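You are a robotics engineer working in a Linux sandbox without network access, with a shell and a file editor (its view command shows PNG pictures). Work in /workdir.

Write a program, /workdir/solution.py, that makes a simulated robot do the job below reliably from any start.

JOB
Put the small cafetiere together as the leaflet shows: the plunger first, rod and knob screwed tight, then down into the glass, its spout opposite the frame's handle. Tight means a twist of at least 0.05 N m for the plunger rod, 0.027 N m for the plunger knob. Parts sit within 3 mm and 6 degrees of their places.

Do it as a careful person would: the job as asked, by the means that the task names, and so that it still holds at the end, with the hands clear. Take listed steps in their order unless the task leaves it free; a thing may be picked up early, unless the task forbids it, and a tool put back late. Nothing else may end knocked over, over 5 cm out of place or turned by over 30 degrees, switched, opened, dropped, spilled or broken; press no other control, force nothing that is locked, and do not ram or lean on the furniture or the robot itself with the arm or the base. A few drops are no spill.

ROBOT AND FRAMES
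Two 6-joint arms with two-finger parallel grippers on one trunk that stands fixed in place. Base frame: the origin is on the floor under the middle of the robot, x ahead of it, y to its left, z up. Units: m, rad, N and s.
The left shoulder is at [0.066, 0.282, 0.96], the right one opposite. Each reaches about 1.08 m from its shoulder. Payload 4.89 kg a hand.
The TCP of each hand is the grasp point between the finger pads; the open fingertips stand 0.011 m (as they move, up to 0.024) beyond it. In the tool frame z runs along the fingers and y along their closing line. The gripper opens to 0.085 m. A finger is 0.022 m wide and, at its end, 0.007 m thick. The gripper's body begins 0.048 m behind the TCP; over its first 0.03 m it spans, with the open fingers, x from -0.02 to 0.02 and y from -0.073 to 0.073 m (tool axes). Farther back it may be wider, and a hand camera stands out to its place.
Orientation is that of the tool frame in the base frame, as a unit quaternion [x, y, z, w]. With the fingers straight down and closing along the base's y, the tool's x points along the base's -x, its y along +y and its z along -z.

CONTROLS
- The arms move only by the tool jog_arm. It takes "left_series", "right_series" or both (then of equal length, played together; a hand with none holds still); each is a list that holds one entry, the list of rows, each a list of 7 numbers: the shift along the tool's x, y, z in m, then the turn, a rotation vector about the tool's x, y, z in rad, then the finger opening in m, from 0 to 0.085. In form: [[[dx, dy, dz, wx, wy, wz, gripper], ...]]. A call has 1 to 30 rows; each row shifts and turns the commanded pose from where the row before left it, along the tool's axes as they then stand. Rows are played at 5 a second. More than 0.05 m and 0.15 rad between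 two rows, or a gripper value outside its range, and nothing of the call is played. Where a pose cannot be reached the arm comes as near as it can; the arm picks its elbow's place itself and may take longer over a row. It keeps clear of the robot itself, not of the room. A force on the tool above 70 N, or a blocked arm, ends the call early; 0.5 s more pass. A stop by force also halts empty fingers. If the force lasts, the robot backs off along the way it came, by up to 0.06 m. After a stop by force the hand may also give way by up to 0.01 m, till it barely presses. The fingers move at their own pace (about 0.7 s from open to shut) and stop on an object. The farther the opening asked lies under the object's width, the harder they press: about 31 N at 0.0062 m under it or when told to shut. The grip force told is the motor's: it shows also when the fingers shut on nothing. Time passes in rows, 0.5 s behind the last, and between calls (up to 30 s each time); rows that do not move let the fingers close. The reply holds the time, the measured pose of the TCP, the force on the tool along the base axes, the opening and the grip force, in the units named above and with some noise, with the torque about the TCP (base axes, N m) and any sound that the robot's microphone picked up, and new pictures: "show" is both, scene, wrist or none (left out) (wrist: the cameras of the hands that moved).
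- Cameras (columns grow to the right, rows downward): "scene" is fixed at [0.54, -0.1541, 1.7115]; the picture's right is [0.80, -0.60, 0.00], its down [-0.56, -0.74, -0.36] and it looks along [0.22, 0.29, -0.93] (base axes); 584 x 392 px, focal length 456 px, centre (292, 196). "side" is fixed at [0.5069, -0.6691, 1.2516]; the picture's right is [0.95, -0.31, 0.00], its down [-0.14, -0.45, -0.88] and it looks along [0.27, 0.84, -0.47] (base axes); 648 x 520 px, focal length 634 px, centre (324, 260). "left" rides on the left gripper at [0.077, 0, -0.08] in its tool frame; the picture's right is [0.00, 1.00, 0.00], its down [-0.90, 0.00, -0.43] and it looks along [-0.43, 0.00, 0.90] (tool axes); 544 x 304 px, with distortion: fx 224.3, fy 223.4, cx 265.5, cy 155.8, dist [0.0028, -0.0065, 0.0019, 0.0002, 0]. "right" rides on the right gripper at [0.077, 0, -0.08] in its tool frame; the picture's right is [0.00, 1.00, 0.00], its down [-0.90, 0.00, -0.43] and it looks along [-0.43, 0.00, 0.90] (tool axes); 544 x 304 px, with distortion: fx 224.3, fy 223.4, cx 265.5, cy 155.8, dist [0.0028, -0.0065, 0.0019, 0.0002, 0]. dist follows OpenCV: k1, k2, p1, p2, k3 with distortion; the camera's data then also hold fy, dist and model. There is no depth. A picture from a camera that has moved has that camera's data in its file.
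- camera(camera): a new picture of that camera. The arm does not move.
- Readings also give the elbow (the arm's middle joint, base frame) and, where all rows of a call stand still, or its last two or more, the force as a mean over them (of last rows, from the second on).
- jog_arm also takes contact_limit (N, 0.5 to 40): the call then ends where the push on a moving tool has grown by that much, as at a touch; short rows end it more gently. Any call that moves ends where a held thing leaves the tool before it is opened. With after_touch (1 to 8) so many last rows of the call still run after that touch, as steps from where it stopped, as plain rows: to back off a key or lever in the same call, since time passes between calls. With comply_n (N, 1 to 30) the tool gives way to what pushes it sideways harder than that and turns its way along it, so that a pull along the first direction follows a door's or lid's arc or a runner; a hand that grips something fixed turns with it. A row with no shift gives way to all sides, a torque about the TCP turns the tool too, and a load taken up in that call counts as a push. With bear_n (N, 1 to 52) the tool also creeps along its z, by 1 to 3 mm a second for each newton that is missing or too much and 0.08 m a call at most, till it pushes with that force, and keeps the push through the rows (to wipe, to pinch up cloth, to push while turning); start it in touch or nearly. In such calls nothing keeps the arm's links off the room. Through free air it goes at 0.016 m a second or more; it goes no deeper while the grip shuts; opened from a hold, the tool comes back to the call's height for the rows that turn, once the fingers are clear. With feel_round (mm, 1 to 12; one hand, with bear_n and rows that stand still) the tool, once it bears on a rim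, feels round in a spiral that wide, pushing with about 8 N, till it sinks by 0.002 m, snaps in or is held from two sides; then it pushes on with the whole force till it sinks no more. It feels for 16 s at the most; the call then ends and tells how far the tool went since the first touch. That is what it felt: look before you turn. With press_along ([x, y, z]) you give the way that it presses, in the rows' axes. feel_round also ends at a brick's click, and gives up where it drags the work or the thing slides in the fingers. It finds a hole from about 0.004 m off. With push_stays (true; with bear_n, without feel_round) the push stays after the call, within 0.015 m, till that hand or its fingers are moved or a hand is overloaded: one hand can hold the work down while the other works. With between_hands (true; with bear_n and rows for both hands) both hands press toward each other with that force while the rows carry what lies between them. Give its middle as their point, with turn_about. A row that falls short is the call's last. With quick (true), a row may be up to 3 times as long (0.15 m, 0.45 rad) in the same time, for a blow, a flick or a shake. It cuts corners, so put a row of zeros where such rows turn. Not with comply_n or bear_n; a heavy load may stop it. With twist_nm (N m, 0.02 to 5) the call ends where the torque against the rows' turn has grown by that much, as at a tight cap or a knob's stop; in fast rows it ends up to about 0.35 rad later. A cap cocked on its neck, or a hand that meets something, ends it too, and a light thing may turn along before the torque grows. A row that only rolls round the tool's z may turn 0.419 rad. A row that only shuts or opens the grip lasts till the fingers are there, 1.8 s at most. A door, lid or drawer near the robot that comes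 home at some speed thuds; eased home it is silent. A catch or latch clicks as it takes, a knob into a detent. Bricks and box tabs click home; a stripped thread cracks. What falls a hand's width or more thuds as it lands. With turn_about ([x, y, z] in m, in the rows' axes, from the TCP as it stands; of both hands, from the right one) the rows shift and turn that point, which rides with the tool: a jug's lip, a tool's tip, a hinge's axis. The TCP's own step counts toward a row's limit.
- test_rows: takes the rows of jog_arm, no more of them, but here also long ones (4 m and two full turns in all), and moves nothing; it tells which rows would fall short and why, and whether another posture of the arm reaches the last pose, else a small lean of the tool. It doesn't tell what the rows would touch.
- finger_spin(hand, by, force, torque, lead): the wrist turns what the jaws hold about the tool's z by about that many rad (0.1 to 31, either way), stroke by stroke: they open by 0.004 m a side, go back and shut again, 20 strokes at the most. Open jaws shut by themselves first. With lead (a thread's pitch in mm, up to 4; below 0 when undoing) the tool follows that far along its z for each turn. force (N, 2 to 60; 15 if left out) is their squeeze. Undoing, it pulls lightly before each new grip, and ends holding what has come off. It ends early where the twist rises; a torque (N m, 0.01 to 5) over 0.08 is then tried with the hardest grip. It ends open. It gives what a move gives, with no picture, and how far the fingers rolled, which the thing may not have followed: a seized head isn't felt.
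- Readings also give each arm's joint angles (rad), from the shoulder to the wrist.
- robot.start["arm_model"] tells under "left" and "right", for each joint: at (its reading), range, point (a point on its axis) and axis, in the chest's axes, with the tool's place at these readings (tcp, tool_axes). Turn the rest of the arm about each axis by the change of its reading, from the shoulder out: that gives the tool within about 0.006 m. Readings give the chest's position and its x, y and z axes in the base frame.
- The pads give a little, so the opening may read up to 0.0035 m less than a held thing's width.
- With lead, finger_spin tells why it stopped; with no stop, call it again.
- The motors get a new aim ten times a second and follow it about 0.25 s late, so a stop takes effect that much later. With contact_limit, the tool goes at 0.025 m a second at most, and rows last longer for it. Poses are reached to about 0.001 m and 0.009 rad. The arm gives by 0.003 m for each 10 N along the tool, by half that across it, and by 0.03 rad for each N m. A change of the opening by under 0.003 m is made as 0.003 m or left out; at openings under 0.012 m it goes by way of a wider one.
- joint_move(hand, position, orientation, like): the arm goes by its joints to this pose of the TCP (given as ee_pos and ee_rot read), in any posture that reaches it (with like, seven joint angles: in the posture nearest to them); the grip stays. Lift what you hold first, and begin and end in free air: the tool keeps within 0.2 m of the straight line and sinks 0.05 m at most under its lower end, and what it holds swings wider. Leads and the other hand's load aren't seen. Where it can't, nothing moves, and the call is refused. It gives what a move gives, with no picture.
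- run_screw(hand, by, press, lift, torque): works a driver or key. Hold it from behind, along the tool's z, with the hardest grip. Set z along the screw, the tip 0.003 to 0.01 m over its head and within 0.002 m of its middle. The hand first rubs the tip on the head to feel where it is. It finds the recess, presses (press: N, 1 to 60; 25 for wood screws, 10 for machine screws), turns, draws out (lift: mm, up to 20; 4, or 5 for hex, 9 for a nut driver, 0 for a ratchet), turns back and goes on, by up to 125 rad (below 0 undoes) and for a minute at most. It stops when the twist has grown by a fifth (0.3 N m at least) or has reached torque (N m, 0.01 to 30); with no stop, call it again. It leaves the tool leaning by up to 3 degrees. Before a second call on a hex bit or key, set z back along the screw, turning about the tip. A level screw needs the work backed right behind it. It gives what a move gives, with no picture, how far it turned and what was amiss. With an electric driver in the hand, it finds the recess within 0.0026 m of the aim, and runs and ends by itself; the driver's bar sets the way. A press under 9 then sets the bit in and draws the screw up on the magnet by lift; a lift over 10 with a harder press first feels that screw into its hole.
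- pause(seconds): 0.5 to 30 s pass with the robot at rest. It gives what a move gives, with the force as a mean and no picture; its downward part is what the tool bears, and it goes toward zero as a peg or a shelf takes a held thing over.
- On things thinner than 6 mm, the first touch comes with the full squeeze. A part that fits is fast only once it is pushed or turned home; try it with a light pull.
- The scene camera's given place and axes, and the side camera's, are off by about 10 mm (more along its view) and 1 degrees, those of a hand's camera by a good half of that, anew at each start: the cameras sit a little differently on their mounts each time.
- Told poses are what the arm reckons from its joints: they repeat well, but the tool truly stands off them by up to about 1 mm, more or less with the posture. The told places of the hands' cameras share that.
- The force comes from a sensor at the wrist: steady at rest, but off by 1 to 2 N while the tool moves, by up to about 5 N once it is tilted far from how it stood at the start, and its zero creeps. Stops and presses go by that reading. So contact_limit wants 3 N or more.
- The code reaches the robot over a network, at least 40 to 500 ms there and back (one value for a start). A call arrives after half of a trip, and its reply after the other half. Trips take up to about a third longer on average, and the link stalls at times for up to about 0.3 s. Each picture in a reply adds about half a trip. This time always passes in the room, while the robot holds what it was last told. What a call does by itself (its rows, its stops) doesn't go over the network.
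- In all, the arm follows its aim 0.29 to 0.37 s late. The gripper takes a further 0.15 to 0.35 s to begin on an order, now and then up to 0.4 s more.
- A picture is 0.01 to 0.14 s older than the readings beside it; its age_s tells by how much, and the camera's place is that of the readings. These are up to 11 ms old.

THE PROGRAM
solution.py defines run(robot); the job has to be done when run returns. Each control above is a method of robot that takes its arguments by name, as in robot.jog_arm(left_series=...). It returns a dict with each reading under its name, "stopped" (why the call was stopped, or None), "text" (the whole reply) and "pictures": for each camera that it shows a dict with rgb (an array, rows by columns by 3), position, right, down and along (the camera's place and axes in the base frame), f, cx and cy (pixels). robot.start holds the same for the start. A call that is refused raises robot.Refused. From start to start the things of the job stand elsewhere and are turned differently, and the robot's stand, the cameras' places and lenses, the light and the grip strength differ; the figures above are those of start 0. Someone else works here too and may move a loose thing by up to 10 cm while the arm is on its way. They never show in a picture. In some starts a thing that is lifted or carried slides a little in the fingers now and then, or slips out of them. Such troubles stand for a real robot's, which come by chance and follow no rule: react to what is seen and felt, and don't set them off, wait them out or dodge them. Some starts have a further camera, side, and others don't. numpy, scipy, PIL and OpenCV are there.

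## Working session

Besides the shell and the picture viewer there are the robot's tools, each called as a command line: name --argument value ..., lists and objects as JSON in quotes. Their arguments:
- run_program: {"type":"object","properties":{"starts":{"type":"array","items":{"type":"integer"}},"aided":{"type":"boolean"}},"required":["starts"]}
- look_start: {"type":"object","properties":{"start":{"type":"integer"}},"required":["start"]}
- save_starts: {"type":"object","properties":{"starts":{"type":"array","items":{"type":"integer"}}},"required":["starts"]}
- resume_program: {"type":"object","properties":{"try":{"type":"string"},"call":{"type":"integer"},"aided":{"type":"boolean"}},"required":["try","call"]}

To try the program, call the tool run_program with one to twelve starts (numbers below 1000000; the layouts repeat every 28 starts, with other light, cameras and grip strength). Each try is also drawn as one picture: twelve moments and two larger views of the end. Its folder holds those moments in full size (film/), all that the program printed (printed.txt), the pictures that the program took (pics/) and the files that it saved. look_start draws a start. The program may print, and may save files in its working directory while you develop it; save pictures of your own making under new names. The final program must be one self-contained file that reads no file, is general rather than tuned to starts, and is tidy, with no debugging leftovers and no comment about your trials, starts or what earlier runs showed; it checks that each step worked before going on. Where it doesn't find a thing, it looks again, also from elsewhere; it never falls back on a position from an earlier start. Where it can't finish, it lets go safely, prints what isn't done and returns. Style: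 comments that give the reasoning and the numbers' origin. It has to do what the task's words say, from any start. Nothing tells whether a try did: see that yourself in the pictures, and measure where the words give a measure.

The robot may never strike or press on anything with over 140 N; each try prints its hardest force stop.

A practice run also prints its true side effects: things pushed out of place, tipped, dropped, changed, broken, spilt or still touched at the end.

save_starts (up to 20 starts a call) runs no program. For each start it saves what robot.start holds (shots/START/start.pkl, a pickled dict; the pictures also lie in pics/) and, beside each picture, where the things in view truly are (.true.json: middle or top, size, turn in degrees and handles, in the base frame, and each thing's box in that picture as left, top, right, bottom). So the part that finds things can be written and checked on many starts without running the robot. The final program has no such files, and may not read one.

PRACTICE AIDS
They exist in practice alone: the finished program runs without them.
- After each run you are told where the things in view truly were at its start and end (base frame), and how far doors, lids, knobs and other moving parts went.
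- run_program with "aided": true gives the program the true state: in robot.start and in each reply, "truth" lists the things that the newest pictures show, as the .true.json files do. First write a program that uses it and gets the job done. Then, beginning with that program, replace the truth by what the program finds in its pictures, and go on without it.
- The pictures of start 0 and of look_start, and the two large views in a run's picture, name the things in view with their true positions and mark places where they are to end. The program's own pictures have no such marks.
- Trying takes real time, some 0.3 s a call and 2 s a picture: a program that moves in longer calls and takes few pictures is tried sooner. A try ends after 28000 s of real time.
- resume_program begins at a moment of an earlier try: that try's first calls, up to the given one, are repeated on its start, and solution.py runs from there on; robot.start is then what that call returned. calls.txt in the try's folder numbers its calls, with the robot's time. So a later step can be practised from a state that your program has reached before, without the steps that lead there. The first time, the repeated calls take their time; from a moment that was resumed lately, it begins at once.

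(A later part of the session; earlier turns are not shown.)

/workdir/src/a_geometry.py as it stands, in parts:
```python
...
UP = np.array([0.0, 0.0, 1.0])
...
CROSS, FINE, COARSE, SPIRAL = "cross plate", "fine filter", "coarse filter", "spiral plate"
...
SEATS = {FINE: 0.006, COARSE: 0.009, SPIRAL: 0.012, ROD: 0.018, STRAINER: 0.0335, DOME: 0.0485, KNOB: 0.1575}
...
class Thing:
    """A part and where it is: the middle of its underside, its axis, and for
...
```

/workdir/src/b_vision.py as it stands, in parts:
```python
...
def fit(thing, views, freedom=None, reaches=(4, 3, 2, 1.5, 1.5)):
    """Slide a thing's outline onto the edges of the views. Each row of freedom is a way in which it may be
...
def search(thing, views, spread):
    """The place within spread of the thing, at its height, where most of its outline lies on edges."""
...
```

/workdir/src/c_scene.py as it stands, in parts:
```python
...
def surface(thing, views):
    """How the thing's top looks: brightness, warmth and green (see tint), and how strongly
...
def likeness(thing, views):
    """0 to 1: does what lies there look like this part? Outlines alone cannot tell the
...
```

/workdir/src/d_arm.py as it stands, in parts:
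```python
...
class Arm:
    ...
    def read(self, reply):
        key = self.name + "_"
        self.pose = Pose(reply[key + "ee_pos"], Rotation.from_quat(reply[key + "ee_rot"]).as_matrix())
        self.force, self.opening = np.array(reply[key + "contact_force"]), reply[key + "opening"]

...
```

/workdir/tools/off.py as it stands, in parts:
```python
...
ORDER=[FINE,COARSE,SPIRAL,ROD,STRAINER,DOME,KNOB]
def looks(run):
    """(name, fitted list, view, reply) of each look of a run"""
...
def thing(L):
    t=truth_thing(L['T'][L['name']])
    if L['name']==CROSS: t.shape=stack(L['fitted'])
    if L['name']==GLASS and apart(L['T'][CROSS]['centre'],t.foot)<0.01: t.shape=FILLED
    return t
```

View /workdir/runs/017_start6/film.png

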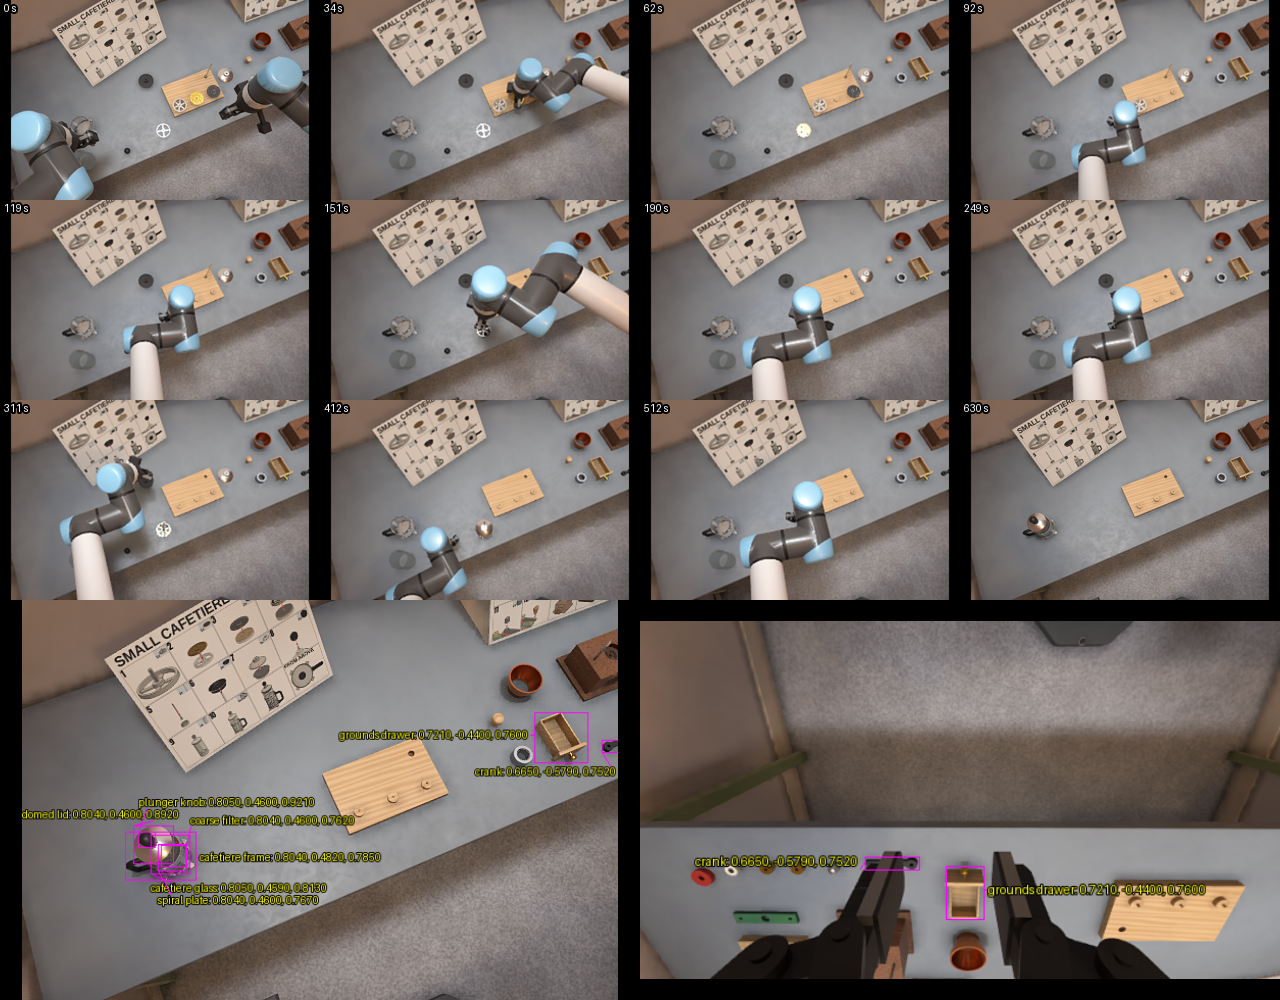

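```bash
cd /workdir; cat > dev/u7.py <<'E'
exec(open('/workdir/tools/off.py').read())
import collections,warnings; warnings.simplefilter('ignore')
Ls=[L for s in (0,6,20,24) for L in looks(f'/workdir/runs/017_start{s}')]
R=collections.defaultdict(lambda:([],[]))
for L in Ls:
    if L['name']!=CROSS: continue
    t=thing(L); v=L['view']; t=fit(t,[v]); k=len(L['fitted'])
    if L['fitted']!=ORDER[:k]: continue
    for i,j in ((0,k-1),(1,k)):
        if 0<=j<7:
            p=Thing(ORDER[j],t.foot+UP*SEATS[ORDER[j]]); p=fit(search(p,[v],0.002),[v]); 
            R[ORDER[j]][i].append((p.support,likeness(p,[v]),*(surface(p,[v]) if surface(p,[v]) is not None else [9]*4)))
for k,(a,b) in R.items():
    print(k)
    for x in (a,b):
        x=np.array(x); print('   ',len(x),'sup',x[:,0].min().round(2),x[:,0].max().round(2),'like',np.sort(x[:,1])[[0,min(1,len(x)-1),-1]],'bright',np.sort(x[:,2])[[0,-1]],'green',np.sort(x[:,4])[[0,-1]],'four',np.sort(x[:,5])[[0,-1]])
E
OMP_NUM_THREADS=1 python dev/u7.py; grep -h -o "stopped in row.*" runs/01[01]*/calls.txt runs/01[01]*/printed.txt | sort | uniq -c | sort -rn | cut -c1-300 | head -5; head -c 600 runs/017_start6/calls.txt
```

```text
fine filter
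    12 sup 0.48 0.8 like [0.27 0.99 1.  ] bright [-1.23  9.  ] green [0.26 9.  ] four [0.02 9.  ]
    14 sup 0.23 0.78 like [0.02 0.02 0.27] bright [-0.96  9.  ] green [-0.  9.] four [0.09 9.  ]
coarse filter
    12 sup 0.55 0.81 like [0.94 0.95 1.  ] bright [-1.89 -0.61] green [-0.04  0.02] four [0.04 0.27]
    12 sup 0.32 0.85 like [0.   0.01 1.  ] bright [-1.23  9.  ] green [0.25 9.  ] four [0.02 9.  ]
spiral plate
    12 sup 0.52 0.8 like [0.   0.   0.13] bright [-1.53 -0.55] green [-0.03  0.  ] four [0.01 0.06]
    12 sup 0.2 0.33 like [0.   0.   0.04] bright [-1.87 -0.66] green [-0.04  0.01] four [0.03 0.26]
plunger rod
    46 sup 0.35 0.62 like [1. 1. 1.] bright [-0.51 -0.25] green [-0.02 -0.  ] four [0.   0.24]
    12 sup 0.07 0.49 like [0.27 0.27 1.  ] bright [-0.76  9.  ] green [-0.03  9.  ] four [0. 9.]
lid strainer
    3 sup 0.45 0.48 like [0.99 0.99 0.99] bright [-0.82 -0.8 ] green [-0.01 -0.01] four [0.17 0.22]
    46 sup 0.02 0.23 like [0.   0.   0.98] bright [-0.73  0.18] green [-0.01  0.  ] four [0.06 0.34]
domed lid
    3 sup 0.56 0.6 like [0.92 0.93 0.98] bright [-0.19  0.09] green [-0.01 -0.  ] four [0.02 0.09]
    3 sup 0.24 0.26 like [0.01 0.01 0.01] bright [-0.81 -0.8 ] green [-0.01 -0.01] four [0.07 0.1 ]
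plunger knob
    6 sup 0.79 0.86 like [1. 1. 1.] bright [-1.43 -1.23] green [-0.02 -0.01] four [0.01 0.11]
    3 sup 0.02 0.04 like [0. 1. 1.] bright [-1.74  0.01] green [-0.02 -0.  ] four [0.05 0.15]
1 2.2 s jog_arm
2 4.8 s jog_arm
3 7.2 s jog_arm
4 9.8 s jog_arm
5 21.6 s jog_arm
6 24.2 s jog_arm
7 25.2 s jog_arm
8 27.4 s jog_arm
9 28.4 s jog_arm
10 29.7 s jog_arm
11 31.1 s jog_arm
12 32.3 s jog_arm
13 34.4 s jog_arm
14 35.4 s jog_arm
15 37.1 s jog_arm
16 39.9 s jog_arm
17 40.9 s jog_arm
18 43.3 s jog_arm
19 44.3 s jog_arm
20 45.8 s jog_arm
21 47.2 s jog_arm
22 48.4 s jog_arm
23 51.8 s jog_arm
24 53.6 s jog_arm
25 55.4 s jog_arm
26 56.4 s jog_arm
27 61.6 s jog_arm
28 65.3 s jog_arm
29 66.2 s jog_arm
30 68.4 s jog_arm
31 69.4 s jog_arm
32 70.7 s jog_arm
33 72.1 s jog_arm
34 74.3 s jog_arm
3
```

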